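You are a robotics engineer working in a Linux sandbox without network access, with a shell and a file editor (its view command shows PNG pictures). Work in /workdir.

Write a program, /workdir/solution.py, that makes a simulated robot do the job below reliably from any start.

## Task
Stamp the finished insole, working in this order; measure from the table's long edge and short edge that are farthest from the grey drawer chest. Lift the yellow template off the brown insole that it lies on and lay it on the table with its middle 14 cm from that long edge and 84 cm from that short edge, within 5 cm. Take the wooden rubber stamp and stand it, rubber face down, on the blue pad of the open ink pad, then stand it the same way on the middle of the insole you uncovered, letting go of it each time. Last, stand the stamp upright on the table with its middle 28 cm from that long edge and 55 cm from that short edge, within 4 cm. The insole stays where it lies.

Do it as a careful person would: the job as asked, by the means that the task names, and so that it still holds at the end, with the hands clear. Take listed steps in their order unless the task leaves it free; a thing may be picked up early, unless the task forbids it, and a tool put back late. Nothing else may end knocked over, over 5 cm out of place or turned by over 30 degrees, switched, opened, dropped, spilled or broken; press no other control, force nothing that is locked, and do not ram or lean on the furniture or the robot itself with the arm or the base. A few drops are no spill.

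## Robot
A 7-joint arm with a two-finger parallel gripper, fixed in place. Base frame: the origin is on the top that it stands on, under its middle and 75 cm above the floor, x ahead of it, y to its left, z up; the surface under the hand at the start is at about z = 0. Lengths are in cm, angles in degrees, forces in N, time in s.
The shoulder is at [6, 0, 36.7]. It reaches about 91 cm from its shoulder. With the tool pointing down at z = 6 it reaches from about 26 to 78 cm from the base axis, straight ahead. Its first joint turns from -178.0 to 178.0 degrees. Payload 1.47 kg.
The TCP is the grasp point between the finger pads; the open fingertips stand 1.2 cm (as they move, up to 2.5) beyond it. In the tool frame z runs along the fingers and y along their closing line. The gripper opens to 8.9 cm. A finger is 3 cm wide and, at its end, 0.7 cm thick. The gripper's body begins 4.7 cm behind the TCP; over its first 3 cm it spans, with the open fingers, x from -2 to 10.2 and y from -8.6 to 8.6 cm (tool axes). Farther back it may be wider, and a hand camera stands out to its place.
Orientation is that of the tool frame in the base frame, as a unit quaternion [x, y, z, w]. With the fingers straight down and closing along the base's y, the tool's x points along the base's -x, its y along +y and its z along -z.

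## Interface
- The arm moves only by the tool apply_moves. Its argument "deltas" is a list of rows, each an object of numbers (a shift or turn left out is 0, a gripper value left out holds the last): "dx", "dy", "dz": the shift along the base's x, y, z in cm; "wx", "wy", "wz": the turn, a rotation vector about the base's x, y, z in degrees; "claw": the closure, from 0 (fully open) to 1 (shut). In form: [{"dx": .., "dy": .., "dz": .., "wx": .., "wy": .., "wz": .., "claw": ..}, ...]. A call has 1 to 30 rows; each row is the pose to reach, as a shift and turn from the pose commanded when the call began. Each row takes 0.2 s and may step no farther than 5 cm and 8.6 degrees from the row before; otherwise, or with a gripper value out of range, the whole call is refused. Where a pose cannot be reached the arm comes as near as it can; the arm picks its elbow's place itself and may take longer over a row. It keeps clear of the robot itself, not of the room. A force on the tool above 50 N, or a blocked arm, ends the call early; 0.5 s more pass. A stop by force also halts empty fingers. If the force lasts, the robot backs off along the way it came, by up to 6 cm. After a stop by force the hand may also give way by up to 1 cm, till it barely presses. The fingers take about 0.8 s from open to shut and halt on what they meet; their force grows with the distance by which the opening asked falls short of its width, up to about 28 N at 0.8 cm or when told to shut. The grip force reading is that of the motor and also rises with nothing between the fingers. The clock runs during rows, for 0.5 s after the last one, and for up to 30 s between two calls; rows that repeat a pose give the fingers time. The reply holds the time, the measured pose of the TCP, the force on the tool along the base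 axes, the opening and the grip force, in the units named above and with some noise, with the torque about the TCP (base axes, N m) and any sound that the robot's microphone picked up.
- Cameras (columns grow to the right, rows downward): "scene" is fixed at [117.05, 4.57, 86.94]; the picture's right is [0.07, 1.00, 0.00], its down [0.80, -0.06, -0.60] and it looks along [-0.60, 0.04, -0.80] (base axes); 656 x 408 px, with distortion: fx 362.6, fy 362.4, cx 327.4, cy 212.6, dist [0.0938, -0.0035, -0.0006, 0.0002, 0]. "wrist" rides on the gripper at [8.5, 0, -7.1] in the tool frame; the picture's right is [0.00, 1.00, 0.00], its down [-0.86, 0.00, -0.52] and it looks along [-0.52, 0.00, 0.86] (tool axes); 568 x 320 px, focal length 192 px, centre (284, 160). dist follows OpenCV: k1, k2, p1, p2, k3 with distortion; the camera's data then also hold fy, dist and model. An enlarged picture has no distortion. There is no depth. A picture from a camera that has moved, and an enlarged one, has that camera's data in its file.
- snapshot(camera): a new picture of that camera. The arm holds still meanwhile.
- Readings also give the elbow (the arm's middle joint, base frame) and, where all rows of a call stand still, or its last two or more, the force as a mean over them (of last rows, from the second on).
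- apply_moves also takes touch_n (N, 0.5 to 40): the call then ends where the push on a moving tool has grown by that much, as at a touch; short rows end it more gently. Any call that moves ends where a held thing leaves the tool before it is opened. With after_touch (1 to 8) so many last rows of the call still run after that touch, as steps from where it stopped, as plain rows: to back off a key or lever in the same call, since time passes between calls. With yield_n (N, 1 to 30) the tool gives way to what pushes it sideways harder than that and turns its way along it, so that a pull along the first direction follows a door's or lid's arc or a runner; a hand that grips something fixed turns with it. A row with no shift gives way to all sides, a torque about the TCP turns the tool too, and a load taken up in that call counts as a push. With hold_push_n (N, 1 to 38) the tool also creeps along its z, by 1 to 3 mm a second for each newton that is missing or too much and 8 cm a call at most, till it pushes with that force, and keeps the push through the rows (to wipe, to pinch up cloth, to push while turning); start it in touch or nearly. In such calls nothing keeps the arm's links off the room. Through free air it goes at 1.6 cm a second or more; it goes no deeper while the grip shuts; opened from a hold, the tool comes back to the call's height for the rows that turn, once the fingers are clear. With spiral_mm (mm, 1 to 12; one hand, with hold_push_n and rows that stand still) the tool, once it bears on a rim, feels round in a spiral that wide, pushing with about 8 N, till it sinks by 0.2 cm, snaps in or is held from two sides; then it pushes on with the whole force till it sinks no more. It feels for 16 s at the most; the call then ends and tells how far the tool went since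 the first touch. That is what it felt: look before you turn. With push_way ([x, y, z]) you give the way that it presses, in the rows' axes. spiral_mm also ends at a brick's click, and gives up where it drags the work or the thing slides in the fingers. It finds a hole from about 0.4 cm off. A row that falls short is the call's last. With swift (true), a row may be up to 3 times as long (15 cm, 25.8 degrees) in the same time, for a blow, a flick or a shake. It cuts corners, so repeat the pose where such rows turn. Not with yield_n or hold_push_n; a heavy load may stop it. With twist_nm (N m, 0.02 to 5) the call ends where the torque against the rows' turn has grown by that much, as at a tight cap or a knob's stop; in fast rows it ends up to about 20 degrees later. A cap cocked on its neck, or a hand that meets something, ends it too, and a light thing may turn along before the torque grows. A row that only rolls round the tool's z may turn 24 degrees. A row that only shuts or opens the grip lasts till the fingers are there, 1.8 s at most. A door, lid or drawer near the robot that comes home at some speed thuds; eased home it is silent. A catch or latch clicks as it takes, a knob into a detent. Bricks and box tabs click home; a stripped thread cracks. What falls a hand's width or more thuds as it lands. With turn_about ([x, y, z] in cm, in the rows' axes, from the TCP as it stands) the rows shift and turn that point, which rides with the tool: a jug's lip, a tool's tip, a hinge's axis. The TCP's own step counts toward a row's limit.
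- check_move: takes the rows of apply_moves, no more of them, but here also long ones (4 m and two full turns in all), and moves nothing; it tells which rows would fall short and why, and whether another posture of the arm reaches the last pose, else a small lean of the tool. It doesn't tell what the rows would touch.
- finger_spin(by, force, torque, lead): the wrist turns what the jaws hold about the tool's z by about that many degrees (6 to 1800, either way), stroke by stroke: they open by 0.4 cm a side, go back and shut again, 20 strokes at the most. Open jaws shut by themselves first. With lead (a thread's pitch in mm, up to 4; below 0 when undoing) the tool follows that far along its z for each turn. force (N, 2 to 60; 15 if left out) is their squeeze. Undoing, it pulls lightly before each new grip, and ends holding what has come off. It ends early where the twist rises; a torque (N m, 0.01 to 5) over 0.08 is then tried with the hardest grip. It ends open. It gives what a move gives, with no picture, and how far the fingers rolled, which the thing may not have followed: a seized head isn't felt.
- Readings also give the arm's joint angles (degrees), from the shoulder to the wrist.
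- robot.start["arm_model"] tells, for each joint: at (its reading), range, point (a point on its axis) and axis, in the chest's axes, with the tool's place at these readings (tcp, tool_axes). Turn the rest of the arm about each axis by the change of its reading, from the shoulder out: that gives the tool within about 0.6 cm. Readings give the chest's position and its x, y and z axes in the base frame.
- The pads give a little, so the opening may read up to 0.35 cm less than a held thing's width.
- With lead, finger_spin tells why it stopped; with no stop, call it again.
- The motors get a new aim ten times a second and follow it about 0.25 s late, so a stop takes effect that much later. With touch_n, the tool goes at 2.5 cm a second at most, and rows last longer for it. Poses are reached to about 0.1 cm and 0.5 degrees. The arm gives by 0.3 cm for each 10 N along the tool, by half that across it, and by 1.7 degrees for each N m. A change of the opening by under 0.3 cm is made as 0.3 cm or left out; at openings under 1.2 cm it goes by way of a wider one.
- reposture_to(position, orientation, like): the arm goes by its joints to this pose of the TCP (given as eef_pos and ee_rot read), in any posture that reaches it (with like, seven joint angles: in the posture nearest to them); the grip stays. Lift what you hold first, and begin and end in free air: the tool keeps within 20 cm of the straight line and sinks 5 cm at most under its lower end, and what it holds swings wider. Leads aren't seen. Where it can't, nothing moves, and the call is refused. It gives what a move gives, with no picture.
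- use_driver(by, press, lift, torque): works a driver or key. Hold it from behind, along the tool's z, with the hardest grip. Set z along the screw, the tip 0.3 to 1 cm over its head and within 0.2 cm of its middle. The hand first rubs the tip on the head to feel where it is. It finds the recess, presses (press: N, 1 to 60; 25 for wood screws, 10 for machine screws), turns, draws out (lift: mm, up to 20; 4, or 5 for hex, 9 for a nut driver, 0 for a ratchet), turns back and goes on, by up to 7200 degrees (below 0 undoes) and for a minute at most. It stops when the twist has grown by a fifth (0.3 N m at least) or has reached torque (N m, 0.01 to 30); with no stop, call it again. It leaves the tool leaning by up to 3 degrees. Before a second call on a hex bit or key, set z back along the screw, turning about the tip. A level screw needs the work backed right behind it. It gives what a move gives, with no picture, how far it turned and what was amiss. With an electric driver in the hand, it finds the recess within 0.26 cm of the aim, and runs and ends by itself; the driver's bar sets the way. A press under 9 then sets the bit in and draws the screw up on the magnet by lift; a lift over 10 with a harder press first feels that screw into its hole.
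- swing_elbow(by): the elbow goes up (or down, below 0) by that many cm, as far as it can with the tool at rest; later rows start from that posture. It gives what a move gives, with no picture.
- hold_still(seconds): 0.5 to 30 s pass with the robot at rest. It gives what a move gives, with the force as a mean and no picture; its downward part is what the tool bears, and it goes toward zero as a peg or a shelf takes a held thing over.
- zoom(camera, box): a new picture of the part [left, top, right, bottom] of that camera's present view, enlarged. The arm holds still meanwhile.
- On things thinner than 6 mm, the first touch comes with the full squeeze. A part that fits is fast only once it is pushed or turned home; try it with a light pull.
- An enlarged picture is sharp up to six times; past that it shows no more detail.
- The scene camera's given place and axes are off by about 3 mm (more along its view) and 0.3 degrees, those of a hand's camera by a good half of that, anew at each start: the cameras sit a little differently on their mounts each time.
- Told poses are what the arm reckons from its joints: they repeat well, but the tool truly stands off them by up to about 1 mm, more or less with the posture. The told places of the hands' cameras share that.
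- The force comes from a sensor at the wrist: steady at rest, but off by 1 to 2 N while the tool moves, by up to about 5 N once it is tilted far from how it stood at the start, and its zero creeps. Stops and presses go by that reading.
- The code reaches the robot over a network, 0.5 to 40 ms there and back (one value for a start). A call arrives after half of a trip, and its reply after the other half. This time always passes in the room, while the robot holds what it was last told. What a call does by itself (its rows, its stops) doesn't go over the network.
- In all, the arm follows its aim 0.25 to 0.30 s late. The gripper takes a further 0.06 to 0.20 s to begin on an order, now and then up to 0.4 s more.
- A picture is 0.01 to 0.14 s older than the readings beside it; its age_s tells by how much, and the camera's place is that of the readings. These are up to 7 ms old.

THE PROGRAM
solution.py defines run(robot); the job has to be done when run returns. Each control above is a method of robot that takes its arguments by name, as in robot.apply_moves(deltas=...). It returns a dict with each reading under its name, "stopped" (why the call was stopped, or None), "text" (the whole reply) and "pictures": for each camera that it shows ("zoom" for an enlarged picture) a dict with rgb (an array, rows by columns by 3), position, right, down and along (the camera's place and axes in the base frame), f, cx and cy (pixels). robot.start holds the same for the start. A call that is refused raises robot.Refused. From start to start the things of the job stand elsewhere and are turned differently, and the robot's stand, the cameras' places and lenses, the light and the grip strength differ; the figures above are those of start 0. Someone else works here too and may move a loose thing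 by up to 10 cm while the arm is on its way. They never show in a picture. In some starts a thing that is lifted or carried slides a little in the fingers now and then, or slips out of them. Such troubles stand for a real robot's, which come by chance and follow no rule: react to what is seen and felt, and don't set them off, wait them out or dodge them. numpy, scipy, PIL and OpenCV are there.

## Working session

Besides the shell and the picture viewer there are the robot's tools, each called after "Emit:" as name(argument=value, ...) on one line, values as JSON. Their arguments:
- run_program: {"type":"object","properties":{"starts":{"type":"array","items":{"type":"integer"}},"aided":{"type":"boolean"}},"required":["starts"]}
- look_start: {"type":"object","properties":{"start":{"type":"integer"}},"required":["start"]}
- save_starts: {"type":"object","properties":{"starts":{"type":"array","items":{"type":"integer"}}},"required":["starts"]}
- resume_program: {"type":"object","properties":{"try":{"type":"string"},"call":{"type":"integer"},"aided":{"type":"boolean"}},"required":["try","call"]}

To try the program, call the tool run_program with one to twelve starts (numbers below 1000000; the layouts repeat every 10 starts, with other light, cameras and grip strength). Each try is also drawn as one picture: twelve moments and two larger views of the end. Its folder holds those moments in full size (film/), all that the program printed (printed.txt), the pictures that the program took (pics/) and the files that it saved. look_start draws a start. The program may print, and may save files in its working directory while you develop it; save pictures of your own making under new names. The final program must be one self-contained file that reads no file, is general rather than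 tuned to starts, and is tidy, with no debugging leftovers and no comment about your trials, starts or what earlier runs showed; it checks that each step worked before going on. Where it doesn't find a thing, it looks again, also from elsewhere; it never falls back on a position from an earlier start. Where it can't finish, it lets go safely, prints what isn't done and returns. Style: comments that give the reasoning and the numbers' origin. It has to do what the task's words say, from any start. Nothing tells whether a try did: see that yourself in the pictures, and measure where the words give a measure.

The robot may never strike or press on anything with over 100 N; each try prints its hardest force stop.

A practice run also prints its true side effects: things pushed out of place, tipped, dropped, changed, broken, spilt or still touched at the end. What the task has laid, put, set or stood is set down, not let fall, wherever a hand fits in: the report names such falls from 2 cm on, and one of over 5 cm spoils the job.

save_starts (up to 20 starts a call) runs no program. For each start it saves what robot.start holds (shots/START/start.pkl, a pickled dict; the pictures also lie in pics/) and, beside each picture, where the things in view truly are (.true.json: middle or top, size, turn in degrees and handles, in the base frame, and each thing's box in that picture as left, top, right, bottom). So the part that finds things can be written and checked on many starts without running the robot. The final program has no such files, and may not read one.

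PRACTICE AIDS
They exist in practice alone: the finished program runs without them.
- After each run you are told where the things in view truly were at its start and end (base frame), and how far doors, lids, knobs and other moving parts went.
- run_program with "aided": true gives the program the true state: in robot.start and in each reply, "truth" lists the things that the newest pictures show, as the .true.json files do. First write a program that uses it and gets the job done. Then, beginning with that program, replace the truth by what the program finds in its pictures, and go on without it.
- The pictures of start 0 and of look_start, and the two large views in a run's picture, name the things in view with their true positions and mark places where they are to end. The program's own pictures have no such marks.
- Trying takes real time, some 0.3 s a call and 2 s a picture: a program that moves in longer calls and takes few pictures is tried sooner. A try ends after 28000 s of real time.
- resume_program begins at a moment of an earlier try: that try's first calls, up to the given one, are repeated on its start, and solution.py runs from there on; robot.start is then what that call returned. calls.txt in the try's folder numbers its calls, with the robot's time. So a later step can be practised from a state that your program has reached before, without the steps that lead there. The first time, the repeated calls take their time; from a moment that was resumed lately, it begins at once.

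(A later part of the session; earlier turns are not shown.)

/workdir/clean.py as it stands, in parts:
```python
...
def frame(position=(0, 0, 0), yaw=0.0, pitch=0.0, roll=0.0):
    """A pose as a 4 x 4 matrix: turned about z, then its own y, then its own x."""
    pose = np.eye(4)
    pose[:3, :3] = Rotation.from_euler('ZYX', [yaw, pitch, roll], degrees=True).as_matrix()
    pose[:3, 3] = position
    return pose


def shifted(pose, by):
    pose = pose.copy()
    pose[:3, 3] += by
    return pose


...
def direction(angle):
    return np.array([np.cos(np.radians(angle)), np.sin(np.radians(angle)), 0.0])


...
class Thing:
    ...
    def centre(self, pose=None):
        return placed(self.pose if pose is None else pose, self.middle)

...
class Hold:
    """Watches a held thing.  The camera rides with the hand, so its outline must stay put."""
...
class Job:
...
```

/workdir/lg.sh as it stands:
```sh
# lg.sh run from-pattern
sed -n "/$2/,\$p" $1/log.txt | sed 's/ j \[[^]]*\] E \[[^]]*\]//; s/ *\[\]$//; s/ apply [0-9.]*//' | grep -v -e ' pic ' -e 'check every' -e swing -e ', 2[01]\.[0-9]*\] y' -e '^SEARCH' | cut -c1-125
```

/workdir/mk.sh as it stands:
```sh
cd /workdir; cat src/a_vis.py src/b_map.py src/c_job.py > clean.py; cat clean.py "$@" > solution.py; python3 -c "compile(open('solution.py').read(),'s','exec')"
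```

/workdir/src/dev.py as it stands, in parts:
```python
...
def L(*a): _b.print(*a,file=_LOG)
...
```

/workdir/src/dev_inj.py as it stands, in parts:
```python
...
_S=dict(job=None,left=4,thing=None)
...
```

View /workdir/view/vf.png

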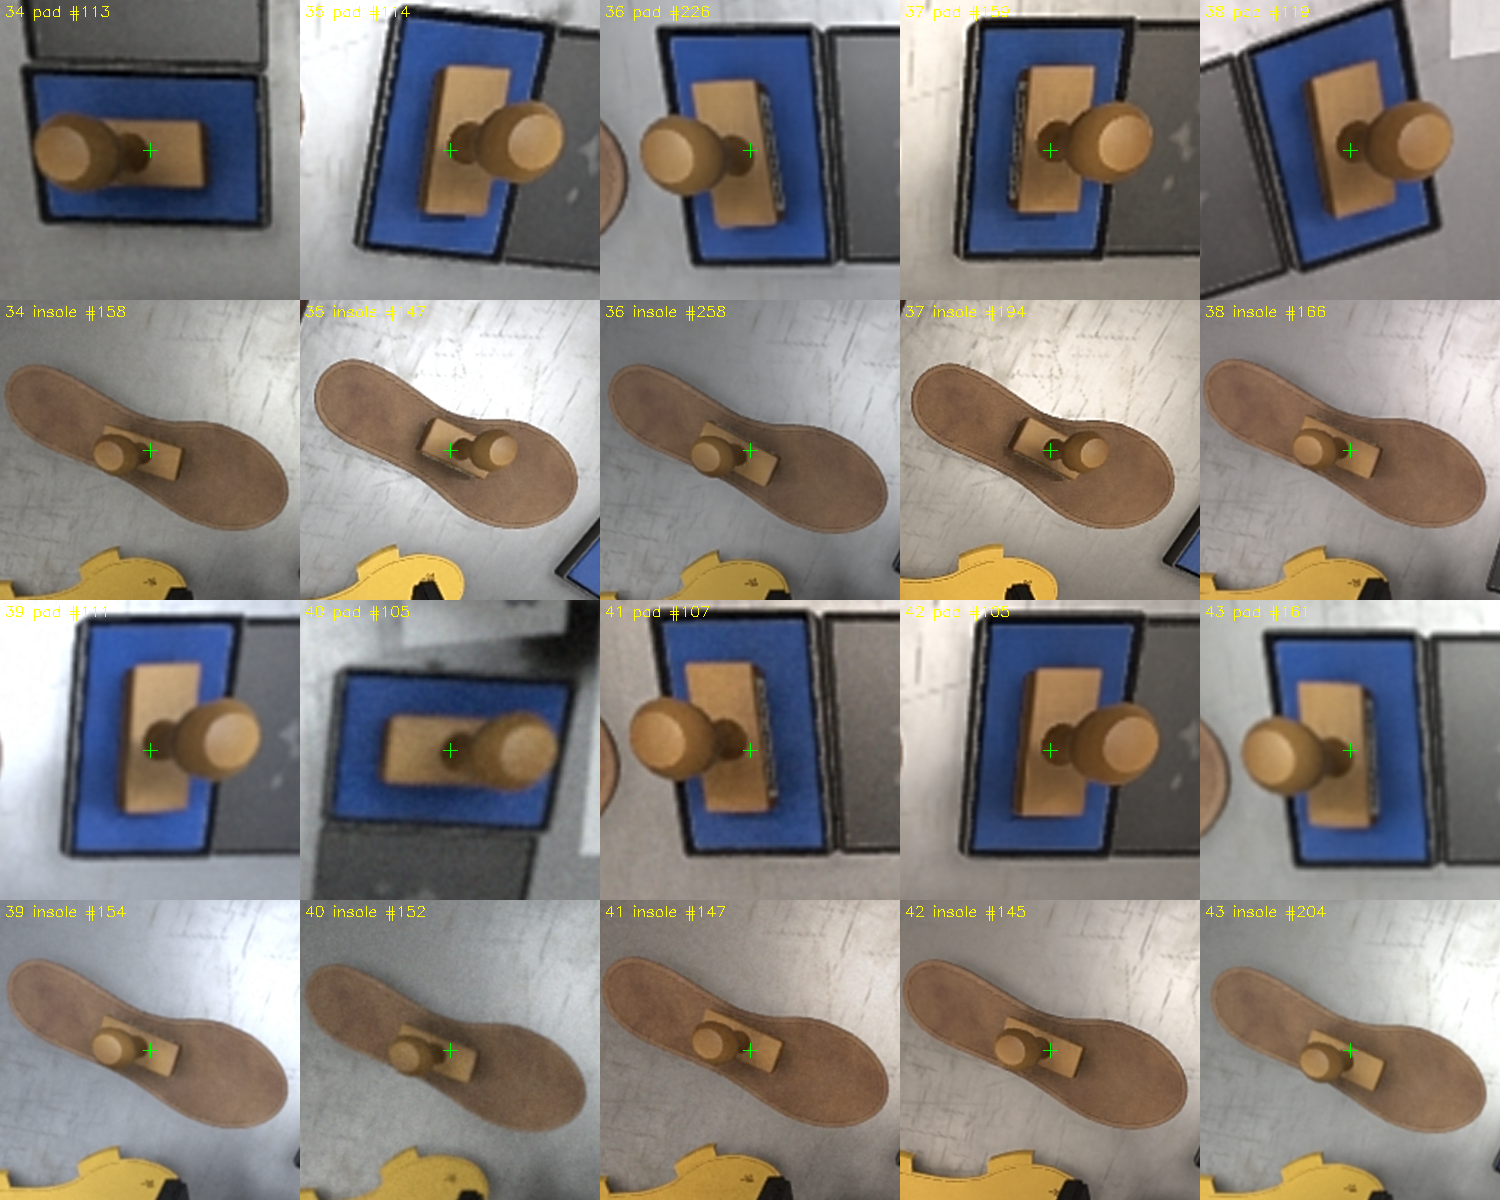

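```bash
cd /workdir && cat > src/dev_cow.py <<'EOF'

# ======== emulate moved things by displacing what the program believes
import random as _rnd
_C=dict(left={'template':2,'stamp':3})
def _displace(th,lo,hi):
    a=_rnd.uniform(0,360); d=_rnd.uniform(lo,hi); c=th.centre(); t=_rnd.uniform(-25,25)
    th.pose=shifted(frame(yaw=t)@shifted(th.pose,-c),c+d*direction(a)); L('INJECT moved',th.name,'%.1f %.0f'%(d,t),th.name.split()[-1])
_os=Job.survey
def _ns(s):
    _rnd.seed(int(s.hand.robot.start['pictures']['wrist']['rgb'].sum())); _os(s)
    for th in(s.template,s.stamp): _displace(th,8,10)
    _displace(s.pad,*_rnd.choice([(2,4),(4,7),(8,10)])); s.uncovered=s.template.centre()
Job.survey=_ns
_op=Job.plan
def _np(s,th,goals):
    if _C['left'][th.name]>0 and _rnd.random()<0.6: _C['left'][th.name]-=1; _displace(th,*_rnd.choice([(1,3),(3,10)]))
    return _op(s,th,goals)
Job.plan=_np
EOF
sh mk.sh src/dev.py src/dev_cow.py
```

```text
(no output)
```

Emit:
run_program(starts=[21,23,24,30,35], aided=true)

```text
start 21: the program ran to its end; ended at 282 s after 233 calls; force stops 0; side effects: none; picture: runs/024_start21/film.png
truly, at the start (base frame, cm): right marking template middle [42.6, 23.8, 1.0], turned -72.0 degrees; table front strip top [20.0, 21.5, 0.0], turned 180.0 degrees; rubber stamp middle [69.7, 9.1, 3.9], turned -24.0 degrees; ink pad top [49.0, -0.4, 1.4], turned 180.0 degrees; right insole middle [48.1, 19.0, 0.6], turned -90.0 degrees; table marking spot top [73.0, 10.0, 0.0], turned 180.0 degrees; marked left insole middle [29.4, -4.5, 7.4], turned 86.0 degrees; marked left insole middle [29.7, -3.9, 6.8], turned 87.0 degrees; marked left insole middle [30.4, -3.2, 5.5], turned 91.0 degrees; ink pad middle [49.0, -4.0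, 0.8], turned 180.0 degrees; marked left insole middle [29.9, -4.5, 6.2], turned 87.0 degrees; marked left insole middle [30.7, -4.6, 4.9], turned 90.0 degrees; marked left insole middle [30.9, -4.1, 4.3], turned 91.0 degrees; marked left insole middle [31.3, -5.0, 3.7], turned 93.0 degrees; marked left insole middle [32.4, -3.4, 1.8], turned 92.0 degrees; marked left insole middle [31.9, -5.5, 3.1], turned 93.0 degrees
truly, at the end (base frame, cm): right marking template middle [30.4, 20.5, 0.5], turned -47.0 degrees; table front strip top [20.0, 21.5, 0.0], turned 180.0 degrees; rubber stamp middle [59.7, 6.5, 3.9], turned 99.0 degrees; ink pad top [49.1, -0.4, 1.4], turned 180.0 degrees; right insole middle [48.1, 19.0, 0.6], turned -90.0 degrees; table marking spot top [73.0, 10.0, 0.0], turned 180.0 degrees; wedge insole middle [72.7, -16.6, 13.6], turned 156.0 degrees; wedge insole middle [73.3, -15.8, 12.9], turned 158.0 degrees; wedge insole middle [73.9, -15.3, 12.1], turned 160.0 degrees; wedge insole middle [74.4, -14.3, 11.4], turned 163.0 degrees; wedge insole middle [75.0, -12.4, 9.9], turned 165.0 degrees; wedge insole middle [75.3, -10.9, 9.2], turned 167.0 degrees; wedge insole middle [75.1, -13.6, 10.7], turned 162.0 degrees; wedge insole middle [75.9, -10.0, 8.5], turned 167.0 degrees; wedge insole middle [75.6, -10.2, 7.8], turned 170.0 degrees; wedge insole middle [76.4, -9.4, 7.0], turned 169.0 degrees
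truly, parts that move: tally counter count key slides from 0 (shut) to 4 (open) mm: -0 at the start, -0 to -0 on the way, -0 at the end
The ink pad has moved.
The insole is stamped, and the template and the stamp are in their places.

start 23: the program ran to its end; ended at 273 s after 226 calls; force stops 0; side effects: none; picture: runs/024_start23/film.png
truly, at the start (base frame, cm): right marking template middle [42.6, 23.8, 1.0], turned -72.0 degrees; table front strip top [20.0, 21.5, 0.0], turned 180.0 degrees; rubber stamp middle [79.7, 19.1, 3.9], turned 31.0 degrees; ink pad top [49.0, -0.4, 1.4], turned 180.0 degrees; right insole middle [48.1, 19.0, 0.6], turned -90.0 degrees; table marking spot top [73.0, 10.0, 0.0], turned 180.0 degrees; marked left insole middle [30.4, -3.2, 5.5], turned 91.0 degrees; marked left insole middle [29.7, -3.9, 6.8], turned 87.0 degrees; marked left insole middle [29.4, -4.5, 7.4], turned 86.0 degrees; marked left insole middle [29.9, -4.5, 6.2], turned 87.0 degrees; marked left insole middle [30.9, -4.1, 4.3], turned 91.0 degrees; marked left insole middle [30.7, -4.6, 4.9], turned 90.0 degrees; marked left insole middle [32.4, -3.4, 1.8], turned 92.0 degrees; marked left insole middle [31.3, -5.0, 3.7], turned 93.0 degrees; marked left insole middle [31.7, -4.9, 2.5], turned 91.0 degrees; marked left insole middle [31.9, -5.5, 3.1], turned 93.0 degrees
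truly, at the end (base frame, cm): right marking template middle [30.9, 21.6, 0.5], turned -63.0 degrees; table front strip top [20.0, 21.5, 0.0], turned 180.0 degrees; rubber stamp middle [59.7, 6.5, 3.9], turned -60.0 degrees; ink pad top [49.0, -0.5, 1.4], turned 180.0 degrees; right insole middle [48.1, 19.0, 0.6], turned -90.0 degrees; table marking spot top [73.0, 10.0, 0.0], turned 180.0 degrees; wedge insole middle [72.7, -16.6, 13.6], turned 156.0 degrees; wedge insole middle [73.3, -15.8, 12.9], turned 158.0 degrees; wedge insole middle [73.9, -15.3, 12.1], turned 160.0 degrees; wedge insole middle [74.4, -14.3, 11.4], turned 163.0 degrees; wedge insole middle [75.0, -12.4, 9.9], turned 165.0 degrees; wedge insole middle [75.3, -10.9, 9.2], turned 167.0 degrees; wedge insole middle [75.1, -13.6, 10.7], turned 162.0 degrees; wedge insole middle [75.9, -10.0, 8.5], turned 167.0 degrees; wedge insole middle [75.6, -10.2, 7.8], turned 170.0 degrees; wedge insole middle [76.4, -9.4, 7.0], turned 169.0 degrees
The ink pad has moved.
The insole is stamped, and the template and the stamp are in their places.

start 24: the program ran to its end; ended at 251 s after 209 calls; force stops 0; side effects: none; picture: runs/024_start24/film.png
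truly, at the start (base frame, cm): right marking template middle [42.6, 23.8, 1.0], turned -72.0 degrees; table front strip top [20.0, 21.5, 0.0], turned 180.0 degrees; rubber stamp middle [77.1, 7.7, 3.9], turned 1.0 degrees; ink pad top [45.8, -3.1, 1.4], turned -96.0 degrees; right insole middle [48.1, 19.0, 0.6], turned -90.0 degrees; table marking spot top [73.0, 10.0, 0.0], turned 180.0 degrees; pen middle [65.8, 27.6, 0.5], turned -153.0 degrees; ink pad middle [49.4, -3.4, 0.8], turned -96.0 degrees; marked left insole middle [30.4, -3.2, 5.5], turned 91.0 degrees; marked left insole middle [29.7, -3.9, 6.8], turned 87.0 degrees; marked left insole middle [29.4, -4.5, 7.4], turned 86.0 degrees; marked left insole middle [29.9, -4.5, 6.2], turned 87.0 degrees; marked left insole middle [30.9, -4.1, 4.3], turned 91.0 degrees; marked left insole middle [30.7, -4.6, 4.9], turned 90.0 degrees; marked left insole middle [32.4, -3.4, 1.8], turned 92.0 degrees; marked left insole middle [31.3, -5.0, 3.7], turned 93.0 degrees
truly, at the end (base frame, cm): right marking template middle [30.4, 21.6, 0.5], turned -68.0 degrees; table front strip top [20.0, 21.5, 0.0], turned 180.0 degrees; rubber stamp middle [59.4, 6.5, 3.9], turned 99.0 degrees; ink pad top [45.8, -3.2, 1.4], turned -95.0 degrees; right insole middle [48.1, 19.0, 0.6], turned -90.0 degrees; table marking spot top [73.0, 10.0, 0.0], turned 180.0 degrees; wedge insole middle [72.7, -16.6, 13.6], turned 156.0 degrees; wedge insole middle [73.3, -15.8, 12.9], turned 158.0 degrees; wedge insole middle [73.9, -15.3, 12.1], turned 160.0 degrees; wedge insole middle [74.4, -14.3, 11.4], turned 163.0 degrees; wedge insole middle [75.0, -12.4, 9.9], turned 165.0 degrees; wedge insole middle [75.3, -10.9, 9.2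], turned 167.0 degrees; wedge insole middle [75.1, -13.6, 10.7], turned 162.0 degrees; wedge insole middle [75.9, -10.0, 8.5], turned 167.0 degrees; wedge insole middle [75.6, -10.2, 7.8], turned 170.0 degrees; wedge insole middle [76.4, -9.4, 7.0], turned 169.0 degrees
The ink pad has moved.
The insole is stamped, and the template and the stamp are in their places.

start 30: the program ran to its end; ended at 318 s after 243 calls; force stops 0; side effects: none; picture: runs/024_start30/film.png
truly, at the start (base frame, cm): right marking template middle [42.5, 23.8, 1.0], turned -72.0 degrees; table front strip top [20.0, 21.5, 0.0], turned -180.0 degrees; rubber stamp middle [70.4, 17.8, 3.9], turned -56.0 degrees; ink pad top [56.6, -5.4, 1.4], turned 82.0 degrees; right insole middle [48.1, 19.0, 0.6], turned -90.0 degrees; table marking spot top [73.0, 10.0, 0.0], turned -180.0 degrees; marked left insole middle [29.7, -3.9, 6.8], turned 87.0 degrees; marked left insole middle [29.4, -4.5, 7.4], turned 86.0 degrees; marked left insole middle [30.4, -3.2, 5.5], turned 91.0 degrees; marked left insole middle [29.9, -4.5, 6.2], turned 87.0 degrees; marked left insole middle [30.7, -4.6, 4.9], turned 90.0 degrees; marked left insole middle [30.9, -4.1, 4.3], turned 91.0 degrees; marked left insole middle [31.3, -5.0, 3.7], turned 93.0 degrees; marked left insole middle [32.4, -3.4, 1.8], turned 92.0 degrees; marked left insole middle [31.9, -5.5, 3.1], turned 93.0 degrees; marked left insole middle [31.7, -4.9, 2.5], turned 91.0 degrees
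truly, at the end (base frame, cm): right marking template middle [30.5, 20.3, 0.5], turned -52.0 degrees; table front strip top [20.0, 21.5, 0.0], turned -180.0 degrees; rubber stamp middle [59.1, 6.8, 3.9], turned -83.0 degrees; ink pad top [56.6, -5.4, 1.4], turned 82.0 degrees; right insole middle [48.1, 19.0, 0.6], turned -90.0 degrees; table marking spot top [73.0, 10.0, 0.0], turned -180.0 degrees; wedge insole middle [72.8, -16.6, 13.6], turned 157.0 degrees; wedge insole middle [73.4, -15.8, 12.9], turned 158.0 degrees; wedge insole middle [74.0, -15.3, 12.1], turned 160.0 degrees; wedge insole middle [74.5, -14.3, 11.4], turned 163.0 degrees; wedge insole middle [75.0, -12.4, 9.9], turned 165.0 degrees; wedge insole middle [75.3, -10.9, 9.2], turned 167.0 degrees; wedge insole middle [75.2, -13.6, 10.7], turned 162.0 degrees; wedge insole middle [75.9, -10.0, 8.5], turned 167.0 degrees; wedge insole middle [75.6, -10.2, 7.8], turned 170.0 degrees; wedge insole middle [76.4, -9.4, 7.0], turned 169.0 degrees
The template slipped out of the fingers.
The ink pad has moved.
The stamp slid in the fingers.
The insole is stamped, and the template and the stamp are in their places.

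start 35: the program ran to its end; ended at 257 s after 212 calls; force stops 0; side effects: none; picture: runs/024_start35/film.png
truly, at the start (base frame, cm): right marking template middle [42.6, 23.8, 1.0], turned -72.0 degrees; table front strip top [20.0, 21.5, 0.0], turned 180.0 degrees; rubber stamp middle [74.2, 5.3, 3.9], turned -77.0 degrees; ink pad top [47.1, -0.5, 1.4], turned 173.0 degrees; right insole middle [48.1, 19.0, 0.6], turned -90.0 degrees; table marking spot top [73.0, 10.0, 0.0], turned 180.0 degrees; pen middle [65.8, 27.6, 0.5], turned -153.0 degrees; ink pad middle [46.7, -4.1, 0.8], turned 173.0 degrees; marked left insole middle [30.4, -3.2, 5.5], turned 91.0 degrees; marked left insole middle [29.7, -3.9, 6.8], turned 87.0 degrees; marked left insole middle [29.4, -4.5, 7.4], turned 86.0 degrees; marked left insole middle [29.9, -4.5, 6.2], turned 87.0 degrees; marked left insole middle [30.9, -4.1, 4.3], turned 91.0 degrees; marked left insole middle [30.7, -4.6, 4.9], turned 90.0 degrees; marked left insole middle [32.4, -3.4, 1.8], turned 92.0 degrees; marked left insole middle [31.3, -5.0, 3.7], turned 93.0 degrees
truly, at the end (base frame, cm): right marking template middle [32.0, 21.7, 0.5], turned -72.0 degrees; table front strip top [20.0, 21.5, 0.0], turned 180.0 degrees; rubber stamp middle [59.6, 6.4, 3.9], turned -81.0 degrees; ink pad top [47.2, -0.5, 1.4], turned 173.0 degrees; right insole middle [48.1, 19.1, 0.6], turned -90.0 degrees; table marking spot top [73.0, 10.0, 0.0], turned 180.0 degrees; wedge insole middle [72.7, -16.6, 13.6], turned 156.0 degrees; wedge insole middle [73.3, -15.8, 12.9], turned 158.0 degrees; wedge insole middle [73.9, -15.3, 12.1], turned 160.0 degrees; wedge insole middle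 [74.4, -14.3, 11.4], turned 163.0 degrees; wedge insole middle [75.0, -12.4, 9.9], turned 165.0 degrees; wedge insole middle [75.3, -10.9, 9.2], turned 167.0 degrees; wedge insole middle [75.1, -13.6, 10.7], turned 162.0 degrees; wedge insole middle [75.9, -10.0, 8.5], turned 167.0 degrees; wedge insole middle [75.6, -10.2, 7.8], turned 170.0 degrees; wedge insole middle [76.4, -9.4, 7.0], turned 169.0 degrees
The ink pad has moved.
The insole is stamped, and the template and the stamp are in their places.
```

```bash
cd /workdir && python3 sc.py runs/024_*; grep -h INJECT runs/024_*/log.txt | awk '{printf "%s %s; ", $NF, $(NF-2)}'
```

```text
024_start21 tpl 0.8 F1 Ey[ -2 -13] <<moved template>> <<moved stamp>> <<moved pad>> <<moved template>> #29 take failed <<moved stamp>> #84 take failed <<moved stamp>> #101 take failed ink pad has moved PAD(0.4 z5.3 t0) <<moved stamp>> #155 take failed INS(0.3 z4.7 t4) END(0.6 z3.9 t0)
024_start23 tpl 0.6 F2 Ey[ -2 -13] <<moved template>> <<moved stamp>> <<moved pad>> <<moved template>> #27 take failed <<moved template>> #38 take failed ink pad has moved PAD(0.2 z5.3 t0) <<moved stamp>> #139 take failed <<moved stamp>> #150 take failed <<moved stamp>> INS(0.3 z4.7 t4) END(0.6 z3.9 t0)
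024_start24 tpl 0.8 F2 Ey[ -9 -14] <<moved template>> <<moved stamp>> <<moved pad>> <<moved stamp>> #66 take failed <<moved stamp>> #79 take failed ink pad has moved PAD(0.2 z5.3 t0) INS(0.5 z4.6 t4) END(0.8 z3.9 t0)
024_start30 tpl 0.9 F3 Ey[ -2 -14] <<moved template>> <<moved stamp>> <<moved pad>> <<moved template>> template slipped <<moved template>> ink pad has moved PAD(0.4 z5.3 t0) stamp slid in the INS(0.8 z4.6 t4) <<moved stamp>> #195 take failed END(0.9 z3.9 t0)
024_start35 tpl 1.2 F1 Ey[-2 -5] <<moved template>> <<moved stamp>> <<moved pad>> <<moved template>> #27 take failed <<moved template>> #38 take failed ink pad has moved PAD(0.4 z5.3 t0) INS(0.2 z4.6 t4) <<moved stamp>> #172 take failed END(0.7 z3.9 t0)
template 8.1; stamp 9.4; pad 3.0; template 1.8; stamp 10.0; stamp 1.3; stamp 9.8; template 9.5; stamp 8.7; pad 6.4; template 1.9; template 4.6; stamp 2.4; stamp 3.3; stamp 1.0; template 8.1; stamp 8.4; pad 3.5; stamp 2.0; stamp 7.5; template 9.4; stamp 9.4; pad 5.7; template 1.6; template 1.5; stamp 9.0; template 8.7; stamp 8.1; pad 4.8; template 2.7; template 9.7; stamp 5.4; 
```

```bash
cd /workdir && cat > src/dev_give.py <<'EOF'

# ======== on the layout whose stamp starts at x=76.6: force the wide searches, and a refusal while carrying
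_G=dict(on=False,corner=True,n=0)
_oi2=Job.__init__
def _ni2(s,r):
    _oi2(s,r); _G['on']=any(t['name']=='rubber stamp' and abs(t['centre'][0]-76.6)<0.2 for t in r.start['truth'])
    if _G['on']: _S['left']=0
Job.__init__=_ni2
_ofc=find_corner
def find_corner(v):
    if _G['on'] and _G['corner']: _G['corner']=False; return None
    return _ofc(v)
_osv=Job.survey
def _nsv(s):
    _osv(s)
    if _G['on']: s.stamp.pose=shifted(s.stamp.pose,[-38,-35,0]); s.pad.pose=shifted(s.pad.pose,[12,14,0])
Job.survey=_nsv
_osa=Job.stand_stamp_away
def _nsa(s):
    if _G['on']:
        old=Hold.slide
        def f(h,v):
            _G['n']+=1
            if _G['n']==3: raise s.hand.robot.Refused('provoked')
            return old(h,v)
        Hold.slide=f
    _osa(s)
Job.stand_stamp_away=_nsa
EOF
sh mk.sh src/dev.py src/dev_inj.py src/dev_give.py
```

```text
(no output)
```

Emit:
run_program(starts=[37,23,30,32,34], aided=true)

```text
start 37: the program ran to its end; ended at 264 s after 197 calls; force stops 0; side effects: stamp tipped; rubber stamp was let fall 2 cm into its place; picture: runs/025_start37/film.png
truly, at the start (base frame, cm): right marking template middle [42.5, 23.8, 1.0], turned -72.0 degrees; table front strip top [20.0, 21.5, 0.0], turned -180.0 degrees; rubber stamp middle [76.6, 14.4, 3.9], turned 91.0 degrees; ink pad top [49.0, -0.4, 1.4], turned -180.0 degrees; right insole middle [48.1, 19.0, 0.6], turned -90.0 degrees; table marking spot top [73.0, 10.0, 0.0], turned -180.0 degrees
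truly, at the end (base frame, cm): right marking template middle [30.8, 21.8, 0.5], turned -63.0 degrees; table front strip top [20.0, 21.5, 0.0], turned -180.0 degrees; rubber stamp middle [58.1, 13.6, 1.4], turned 84.0 degrees; ink pad top [49.1, -0.3, 1.4], turned -180.0 degrees; right insole middle [48.1, 19.0, 0.6], turned -90.0 degrees; table marking spot top [73.0, 10.0, 0.0], turned -180.0 degrees; ink pad middle [49.2, -3.9, 0.8], turned -180.0 degrees; pen middle [65.8, 27.6, 0.5], turned -153.0 degrees; marked left insole middle [30.4, -3.2, 5.5], turned 91.0 degrees; marked left insole middle [29.7, -3.9, 6.8], turned 87.0 degrees; paper slip middle [64.0, -7.5, 0.1], its own corners [[66.5, -3.8, 0.0], [61.5, -3.8, 0.0], [61.5, -11.2, 0.0], [66.5, -11.2, 0.0]], 100% lying open; marked left insole middle [29.4, -4.5, 7.4], turned 86.0 degrees; marked left insole middle [29.9, -4.5, 6.2], turned 87.0 degrees; marked left insole middle [30.9, -4.1, 4.3], turned 91.0 degrees; marked left insole middle [32.4, -3.4, 1.8], turned 92.0 degrees; marked left insole middle [30.7, -4.6, 4.9], turned 90.0 degrees
truly, parts that move: tally counter count key slides from 0 (shut) to 4 (open) mm: -0 at the start, -0 to -0 on the way, -0 at the end; tally counter clear key slides from 0 (shut) to 4 (open) mm: -0 at the start, -0 to -0 on the way, -0 at the end
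Stopped: provoked.  Not done: stand the stamp on the table; see that template and stamp are still in their places

start 23: the program ran to its end; ended at 258 s after 220 calls; force stops 0; side effects: none; picture: runs/025_start23/film.png
truly, at the start (base frame, cm): right marking template middle [42.6, 23.8, 1.0], turned -72.0 degrees; table front strip top [20.0, 21.5, 0.0], turned 180.0 degrees; rubber stamp middle [79.7, 19.1, 3.9], turned 31.0 degrees; ink pad top [49.0, -0.4, 1.4], turned 180.0 degrees; right insole middle [48.1, 19.0, 0.6], turned -90.0 degrees; table marking spot top [73.0, 10.0, 0.0], turned 180.0 degrees; marked left insole middle [30.4, -3.2, 5.5], turned 91.0 degrees; marked left insole middle [29.7, -3.9, 6.8], turned 87.0 degrees; marked left insole middle [29.4, -4.5, 7.4], turned 86.0 degrees; marked left insole middle [29.9, -4.5, 6.2], turned 87.0 degrees; marked left insole middle [30.9, -4.1, 4.3], turned 91.0 degrees; marked left insole middle [30.7, -4.6, 4.9], turned 90.0 degrees; marked left insole middle [32.4, -3.4, 1.8], turned 92.0 degrees; marked left insole middle [31.3, -5.0, 3.7], turned 93.0 degrees; marked left insole middle [31.7, -4.9, 2.5], turned 91.0 degrees; marked left insole middle [31.9, -5.5, 3.1], turned 93.0 degrees
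truly, at the end (base frame, cm): right marking template middle [30.6, 20.4, 0.5], turned -48.0 degrees; table front strip top [20.0, 21.5, 0.0], turned 180.0 degrees; rubber stamp middle [59.6, 6.5, 3.9], turned -79.0 degrees; ink pad top [49.1, -0.4, 1.4], turned 180.0 degrees; right insole middle [48.1, 19.1, 0.6], turned -90.0 degrees; table marking spot top [73.0, 10.0, 0.0], turned 180.0 degrees; wedge insole middle [72.7, -16.6, 13.6], turned 156.0 degrees; wedge insole middle [73.3, -15.8, 12.9], turned 158.0 degrees; wedge insole middle [73.9, -15.3, 12.1], turned 160.0 degrees; wedge insole middle [74.4, -14.3, 11.4], turned 163.0 degrees; wedge insole middle [75.0, -12.4, 9.9], turned 165.0 degrees; wedge insole middle [75.3, -10.9, 9.2], turned 167.0 degrees; wedge insole middle [75.1, -13.6, 10.7], turned 162.0 degrees; wedge insole middle [75.9, -10.0, 8.5], turned 167.0 degrees; wedge insole middle [75.6, -10.2, 7.8], turned 170.0 degrees; wedge insole middle [76.4, -9.4, 7.0], turned 169.0 degrees
The stamp slid in the fingers.
The stamp slid in the fingers.
The stamp slipped out of the fingers.
The insole is stamped, and the template and the stamp are in their places.

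start 30: the program ran to its end; ended at 318 s after 252 calls; force stops 0; side effects: none; picture: runs/025_start30/film.png
truly, at the start (base frame, cm): right marking template middle [42.5, 23.8, 1.0], turned -72.0 degrees; table front strip top [20.0, 21.5, 0.0], turned -180.0 degrees; rubber stamp middle [70.4, 17.8, 3.9], turned -56.0 degrees; ink pad top [56.6, -5.4, 1.4], turned 82.0 degrees; right insole middle [48.1, 19.0, 0.6], turned -90.0 degrees; table marking spot top [73.0, 10.0, 0.0], turned -180.0 degrees; marked left insole middle [29.7, -3.9, 6.8], turned 87.0 degrees; marked left insole middle [29.4, -4.5, 7.4], turned 86.0 degrees; marked left insole middle [30.4, -3.2, 5.5], turned 91.0 degrees; marked left insole middle [29.9, -4.5, 6.2], turned 87.0 degrees; marked left insole middle [30.7, -4.6, 4.9], turned 90.0 degrees; marked left insole middle [30.9, -4.1, 4.3], turned 91.0 degrees; marked left insole middle [31.3, -5.0, 3.7], turned 93.0 degrees; marked left insole middle [32.4, -3.4, 1.8], turned 92.0 degrees; marked left insole middle [31.9, -5.5, 3.1], turned 93.0 degrees; marked left insole middle [31.7, -4.9, 2.5], turned 91.0 degrees
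truly, at the end (base frame, cm): right marking template middle [30.8, 20.5, 0.5], turned -52.0 degrees; table front strip top [20.0, 21.5, 0.0], turned -180.0 degrees; rubber stamp middle [59.9, 6.6, 3.9], turned 101.0 degrees; ink pad top [56.7, -5.5, 1.4], turned 81.0 degrees; right insole middle [48.0, 19.1, 0.6], turned -89.0 degrees; table marking spot top [73.0, 10.0, 0.0], turned -180.0 degrees; wedge insole middle [72.8, -16.6, 13.6], turned 157.0 degrees; wedge insole middle [73.4, -15.8, 12.9], turned 158.0 degrees; wedge insole middle [74.0, -15.3, 12.1], turned 160.0 degrees; wedge insole middle [74.5, -14.3, 11.4], turned 163.0 degrees; wedge insole middle [75.0, -12.4, 9.9], turned 165.0 degrees; wedge insole middle [75.3, -10.9, 9.2], turned 167.0 degrees; wedge insole middle [75.2, -13.6, 10.7], turned 162.0 degrees; wedge insole middle [75.9, -10.0, 8.5], turned 167.0 degrees; wedge insole middle [75.6, -10.2, 7.8], turned 170.0 degrees; wedge insole middle [76.4, -9.4, 7.0], turned 169.0 degrees
The template slid in the fingers.
The template slipped out of the fingers.
The stamp slid in the fingers.
The stamp slid in the fingers.
The stamp slipped out of the fingers.
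The insole is stamped, and the template and the stamp are in their places.

start 32: the program ran to its end; ended at 298 s after 248 calls; force stops 0; side effects: none; picture: runs/025_start32/film.png
truly, at the start (base frame, cm): right marking template middle [42.6, 23.8, 1.0], turned -72.0 degrees; table front strip top [20.0, 21.5, 0.0], turned 180.0 degrees; rubber stamp middle [73.6, 8.9, 3.9], turned 12.0 degrees; ink pad top [49.0, -0.4, 1.4], turned 180.0 degrees; right insole middle [48.1, 19.0, 0.6], turned -90.0 degrees; table marking spot top [73.0, 10.0, 0.0], turned 180.0 degrees; pen refill middle [42.8, -25.3, 0.3], turned -20.0 degrees; pen refill middle [42.2, -26.7, 0.3], turned -19.0 degrees; plastic sleeve middle [41.6, -27.3, 0.4]; pen refill middle [41.7, -28.3, 0.3], turned -21.0 degrees; pen refill middle [41.1, -29.6, 0.3], turned -19.0 degrees; work sheet middle [58.0, -23.3, 0.0], its own corners [[65.6, -13.1, 0.0], [50.8, -12.8, 0.0], [50.4, -33.5, 0.0], [65.2, -33.8, 0.0]], 100% lying open; marked left insole middle [29.4, -4.5, 7.4], turned 86.0 degrees; pen middle [35.0, -42.5, 0.5], turned -8.0 degrees; wedge insole middle [72.7, -16.6, 13.6], turned 156.0 degrees; marked left insole middle [29.9, -4.5, 6.2], turned 87.0 degrees
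truly, at the end (base frame, cm): right marking template middle [30.5, 21.7, 0.5], turned -62.0 degrees; table front strip top [20.0, 21.5, 0.0], turned 180.0 degrees; rubber stamp middle [59.5, 6.9, 3.9], turned -98.0 degrees; ink pad top [49.2, -0.1, 1.4], turned -180.0 degrees; right insole middle [48.1, 19.0, 0.6], turned -90.0 degrees; table marking spot top [73.0, 10.0, 0.0], turned 180.0 degrees; wedge insole middle [72.7, -16.6, 13.6], turned 156.0 degrees; wedge insole middle [73.3, -15.8, 12.9], turned 158.0 degrees; wedge insole middle [73.9, -15.3, 12.1], turned 160.0 degrees; wedge insole middle [74.4, -14.3, 11.4], turned 163.0 degrees; wedge insole middle [75.0, -12.4, 9.9], turned 165.0 degrees; wedge insole middle [75.3, -10.9, 9.2], turned 167.0 degrees; wedge insole middle [75.1, -13.6, 10.7], turned 162.0 degrees; wedge insole middle [75.9, -10.0, 8.5], turned 167.0 degrees; wedge insole middle [75.6, -10.2, 7.8], turned 170.0 degrees; wedge insole middle [76.4, -9.4, 7.0], turned 169.0 degrees
The stamp slid in the fingers.
The stamp slid in the fingers.
The stamp slid in the fingers.
The stamp slipped out of the fingers.
The stamp slid in the fingers.
The insole is stamped, and the template and the stamp are in their places.

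start 34: the program ran to its end; ended at 204 s after 167 calls; force stops 0; side effects: none; picture: runs/025_start34/film.png
truly, at the start (base frame, cm): right marking template middle [42.6, 23.8, 1.0], turned -72.0 degrees; table front strip top [20.0, 21.5, 0.0], turned 180.0 degrees; rubber stamp middle [77.1, 7.7, 3.9], turned 1.0 degrees; ink pad top [45.8, -3.1, 1.4], turned -96.0 degrees; right insole middle [48.1, 19.0, 0.6], turned -90.0 degrees; table marking spot top [73.0, 10.0, 0.0], turned 180.0 degrees; marked left insole middle [29.4, -4.5, 7.4], turned 86.0 degrees; marked left insole middle [29.7, -3.9, 6.8], turned 87.0 degrees; marked left insole middle [29.9, -4.5, 6.2], turned 87.0 degrees; marked left insole middle [30.7, -4.6, 4.9], turned 90.0 degrees; marked left insole middle [30.4, -3.2, 5.5], turned 91.0 degrees; marked left insole middle [30.9, -4.1, 4.3], turned 91.0 degrees; marked left insole middle [31.3, -5.0, 3.7], turned 93.0 degrees; marked left insole middle [31.9, -5.5, 3.1], turned 93.0 degrees; ink pad middle [49.4, -3.4, 0.8], turned -96.0 degrees; pen refill middle [42.8, -25.3, 0.3], turned -20.0 degrees
truly, at the end (base frame, cm): right marking template middle [32.3, 21.6, 0.5], turned -73.0 degrees; table front strip top [20.0, 21.5, 0.0], turned 180.0 degrees; rubber stamp middle [60.1, 6.6, 3.9], turned -100.0 degrees; ink pad top [45.8, -3.1, 1.4], turned -95.0 degrees; right insole middle [48.1, 19.0, 0.6], turned -90.0 degrees; table marking spot top [73.0, 10.0, 0.0], turned 180.0 degrees; wedge insole middle [72.7, -16.6, 13.6], turned 156.0 degrees; wedge insole middle [73.3, -15.8, 12.9], turned 158.0 degrees; wedge insole middle [73.9, -15.3, 12.1], turned 160.0 degrees; wedge insole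 middle [74.4, -14.3, 11.4], turned 163.0 degrees; wedge insole middle [75.0, -12.4, 9.9], turned 165.0 degrees; wedge insole middle [75.3, -10.9, 9.2], turned 167.0 degrees; wedge insole middle [75.1, -13.6, 10.7], turned 162.0 degrees; wedge insole middle [75.9, -10.0, 8.5], turned 167.0 degrees; wedge insole middle [75.6, -10.2, 7.8], turned 170.0 degrees; wedge insole middle [76.4, -9.4, 7.0], turned 169.0 degrees
The insole is stamped, and the template and the stamp are in their places.
```

```bash
cd /workdir && python3 sc.py runs/025_*; sh mk.sh
```

```text
025_start23 tpl 0.7 F3 Ey[ -2 -11] <<drop  pad>> stamp slid in the <<drop  pad>> PAD(0.1 z5.3 t0) <<drop  pad>> stamp slid in the <<drop  pad>> stamp slipped out INS(0.2 z4.6 t4) END(0.6 z3.9 t0)
025_start30 tpl 0.5 F3 Ey[ -4 -12] template slid in template slipped <<drop  pad>> stamp slid in the <<slide pad>> stamp slid in the <<drop  pad>> stamp slipped out <<drop  pad>> PAD(0.6 z5.3 t0) INS(0.5 z4.6 t4) END(0.4 z3.9 t0)
025_start32 tpl 0.9 F2 Ey[-2 -6] <<drop  pad>> stamp slid in the PAD(0.2 z5.3 t0) <<drop  pad>> stamp slid in the <<drop  pad>> stamp slid in the <<drop  pad>> #134 stamp tilt 91 stamp slipped out stamp slid in the INS(0.3 z4.6 t4) END(0.5 z3.9 t0)
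025_start34 tpl 1.4 F1 Ey[ -4 -11] PAD(0.2 z5.3 t0) INS(0.5 z4.6 t4) END(0.4 z3.9 t0)
025_start37 tpl 0.9 F2 Ey[-19  -5] PAD(0.6 z5.3 t0) INS(0.3 z4.6 t4) ped: provoked.  N #195 er stamp fell 3.1 #195 stamp tilt 91
```

```bash
cd /workdir && cat mk.sh && wc -l src/*.py solution.py && sh lg.sh runs/025_start37 '#188 ' | head -60
```

```text
cd /workdir; cat src/a_vis.py src/b_map.py src/c_job.py > clean.py; cat clean.py "$@" > solution.py; python3 -c "compile(open('solution.py').read(),'s','exec')"
   429 src/a_vis.py
   112 src/b_map.py
   557 src/c_job.py
     1 src/cases.py
    52 src/dev.py
    18 src/dev_cow.py
    28 src/dev_give.py
    23 src/dev_grip.py
    29 src/dev_inj.py
    17 src/dev_top.py
  1098 solution.py
  2364 total
SLIDE 0.06
  #189 [50.37, 16.5, 9.48] y198 l1 F [0.2, -0.1, -0.1] w 2.47 21.0
      * er stamp [50.2 16.5  7. ] 87.0 3
SLIDE 0.06
  #191 [52.66, 14.15, 9.45] y196 l2 F [-0.2, 0.3, -0.1] w 2.47 20.8
      * er stamp [52.5 14.2  6.9] 86.0 2
!! Stopped: provoked.  Not done: stand the stamp on the table; see that template and stamp are still in their places
  #193 [52.7, 14.13, 6.99] y196 l2 F [0.1, -0.1, 0.6] w 2.47 21.1  stopped in row 10: the force on the tool changed by as muc
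      * er stamp [52.5 14.2  4.5] 85.0 2
  #194 [52.63, 14.09, 6.95] y196 l2 F [0.1, -0.4, 0.4] w 2.43 20.5  stopped in row 3: the force on the tool changed by as muc
  #195 [52.65, 14.15, 6.92] y196 l2 F [0.2, 0.1, 0.4] w 8.89 0.1
      * er stamp [58.1 13.6  1.4] 84.0 91
  #196 [52.61, 14.36, 12.95] y196 l2 F [0.1, 0.0, 0.2] w 8.89 0.0
```

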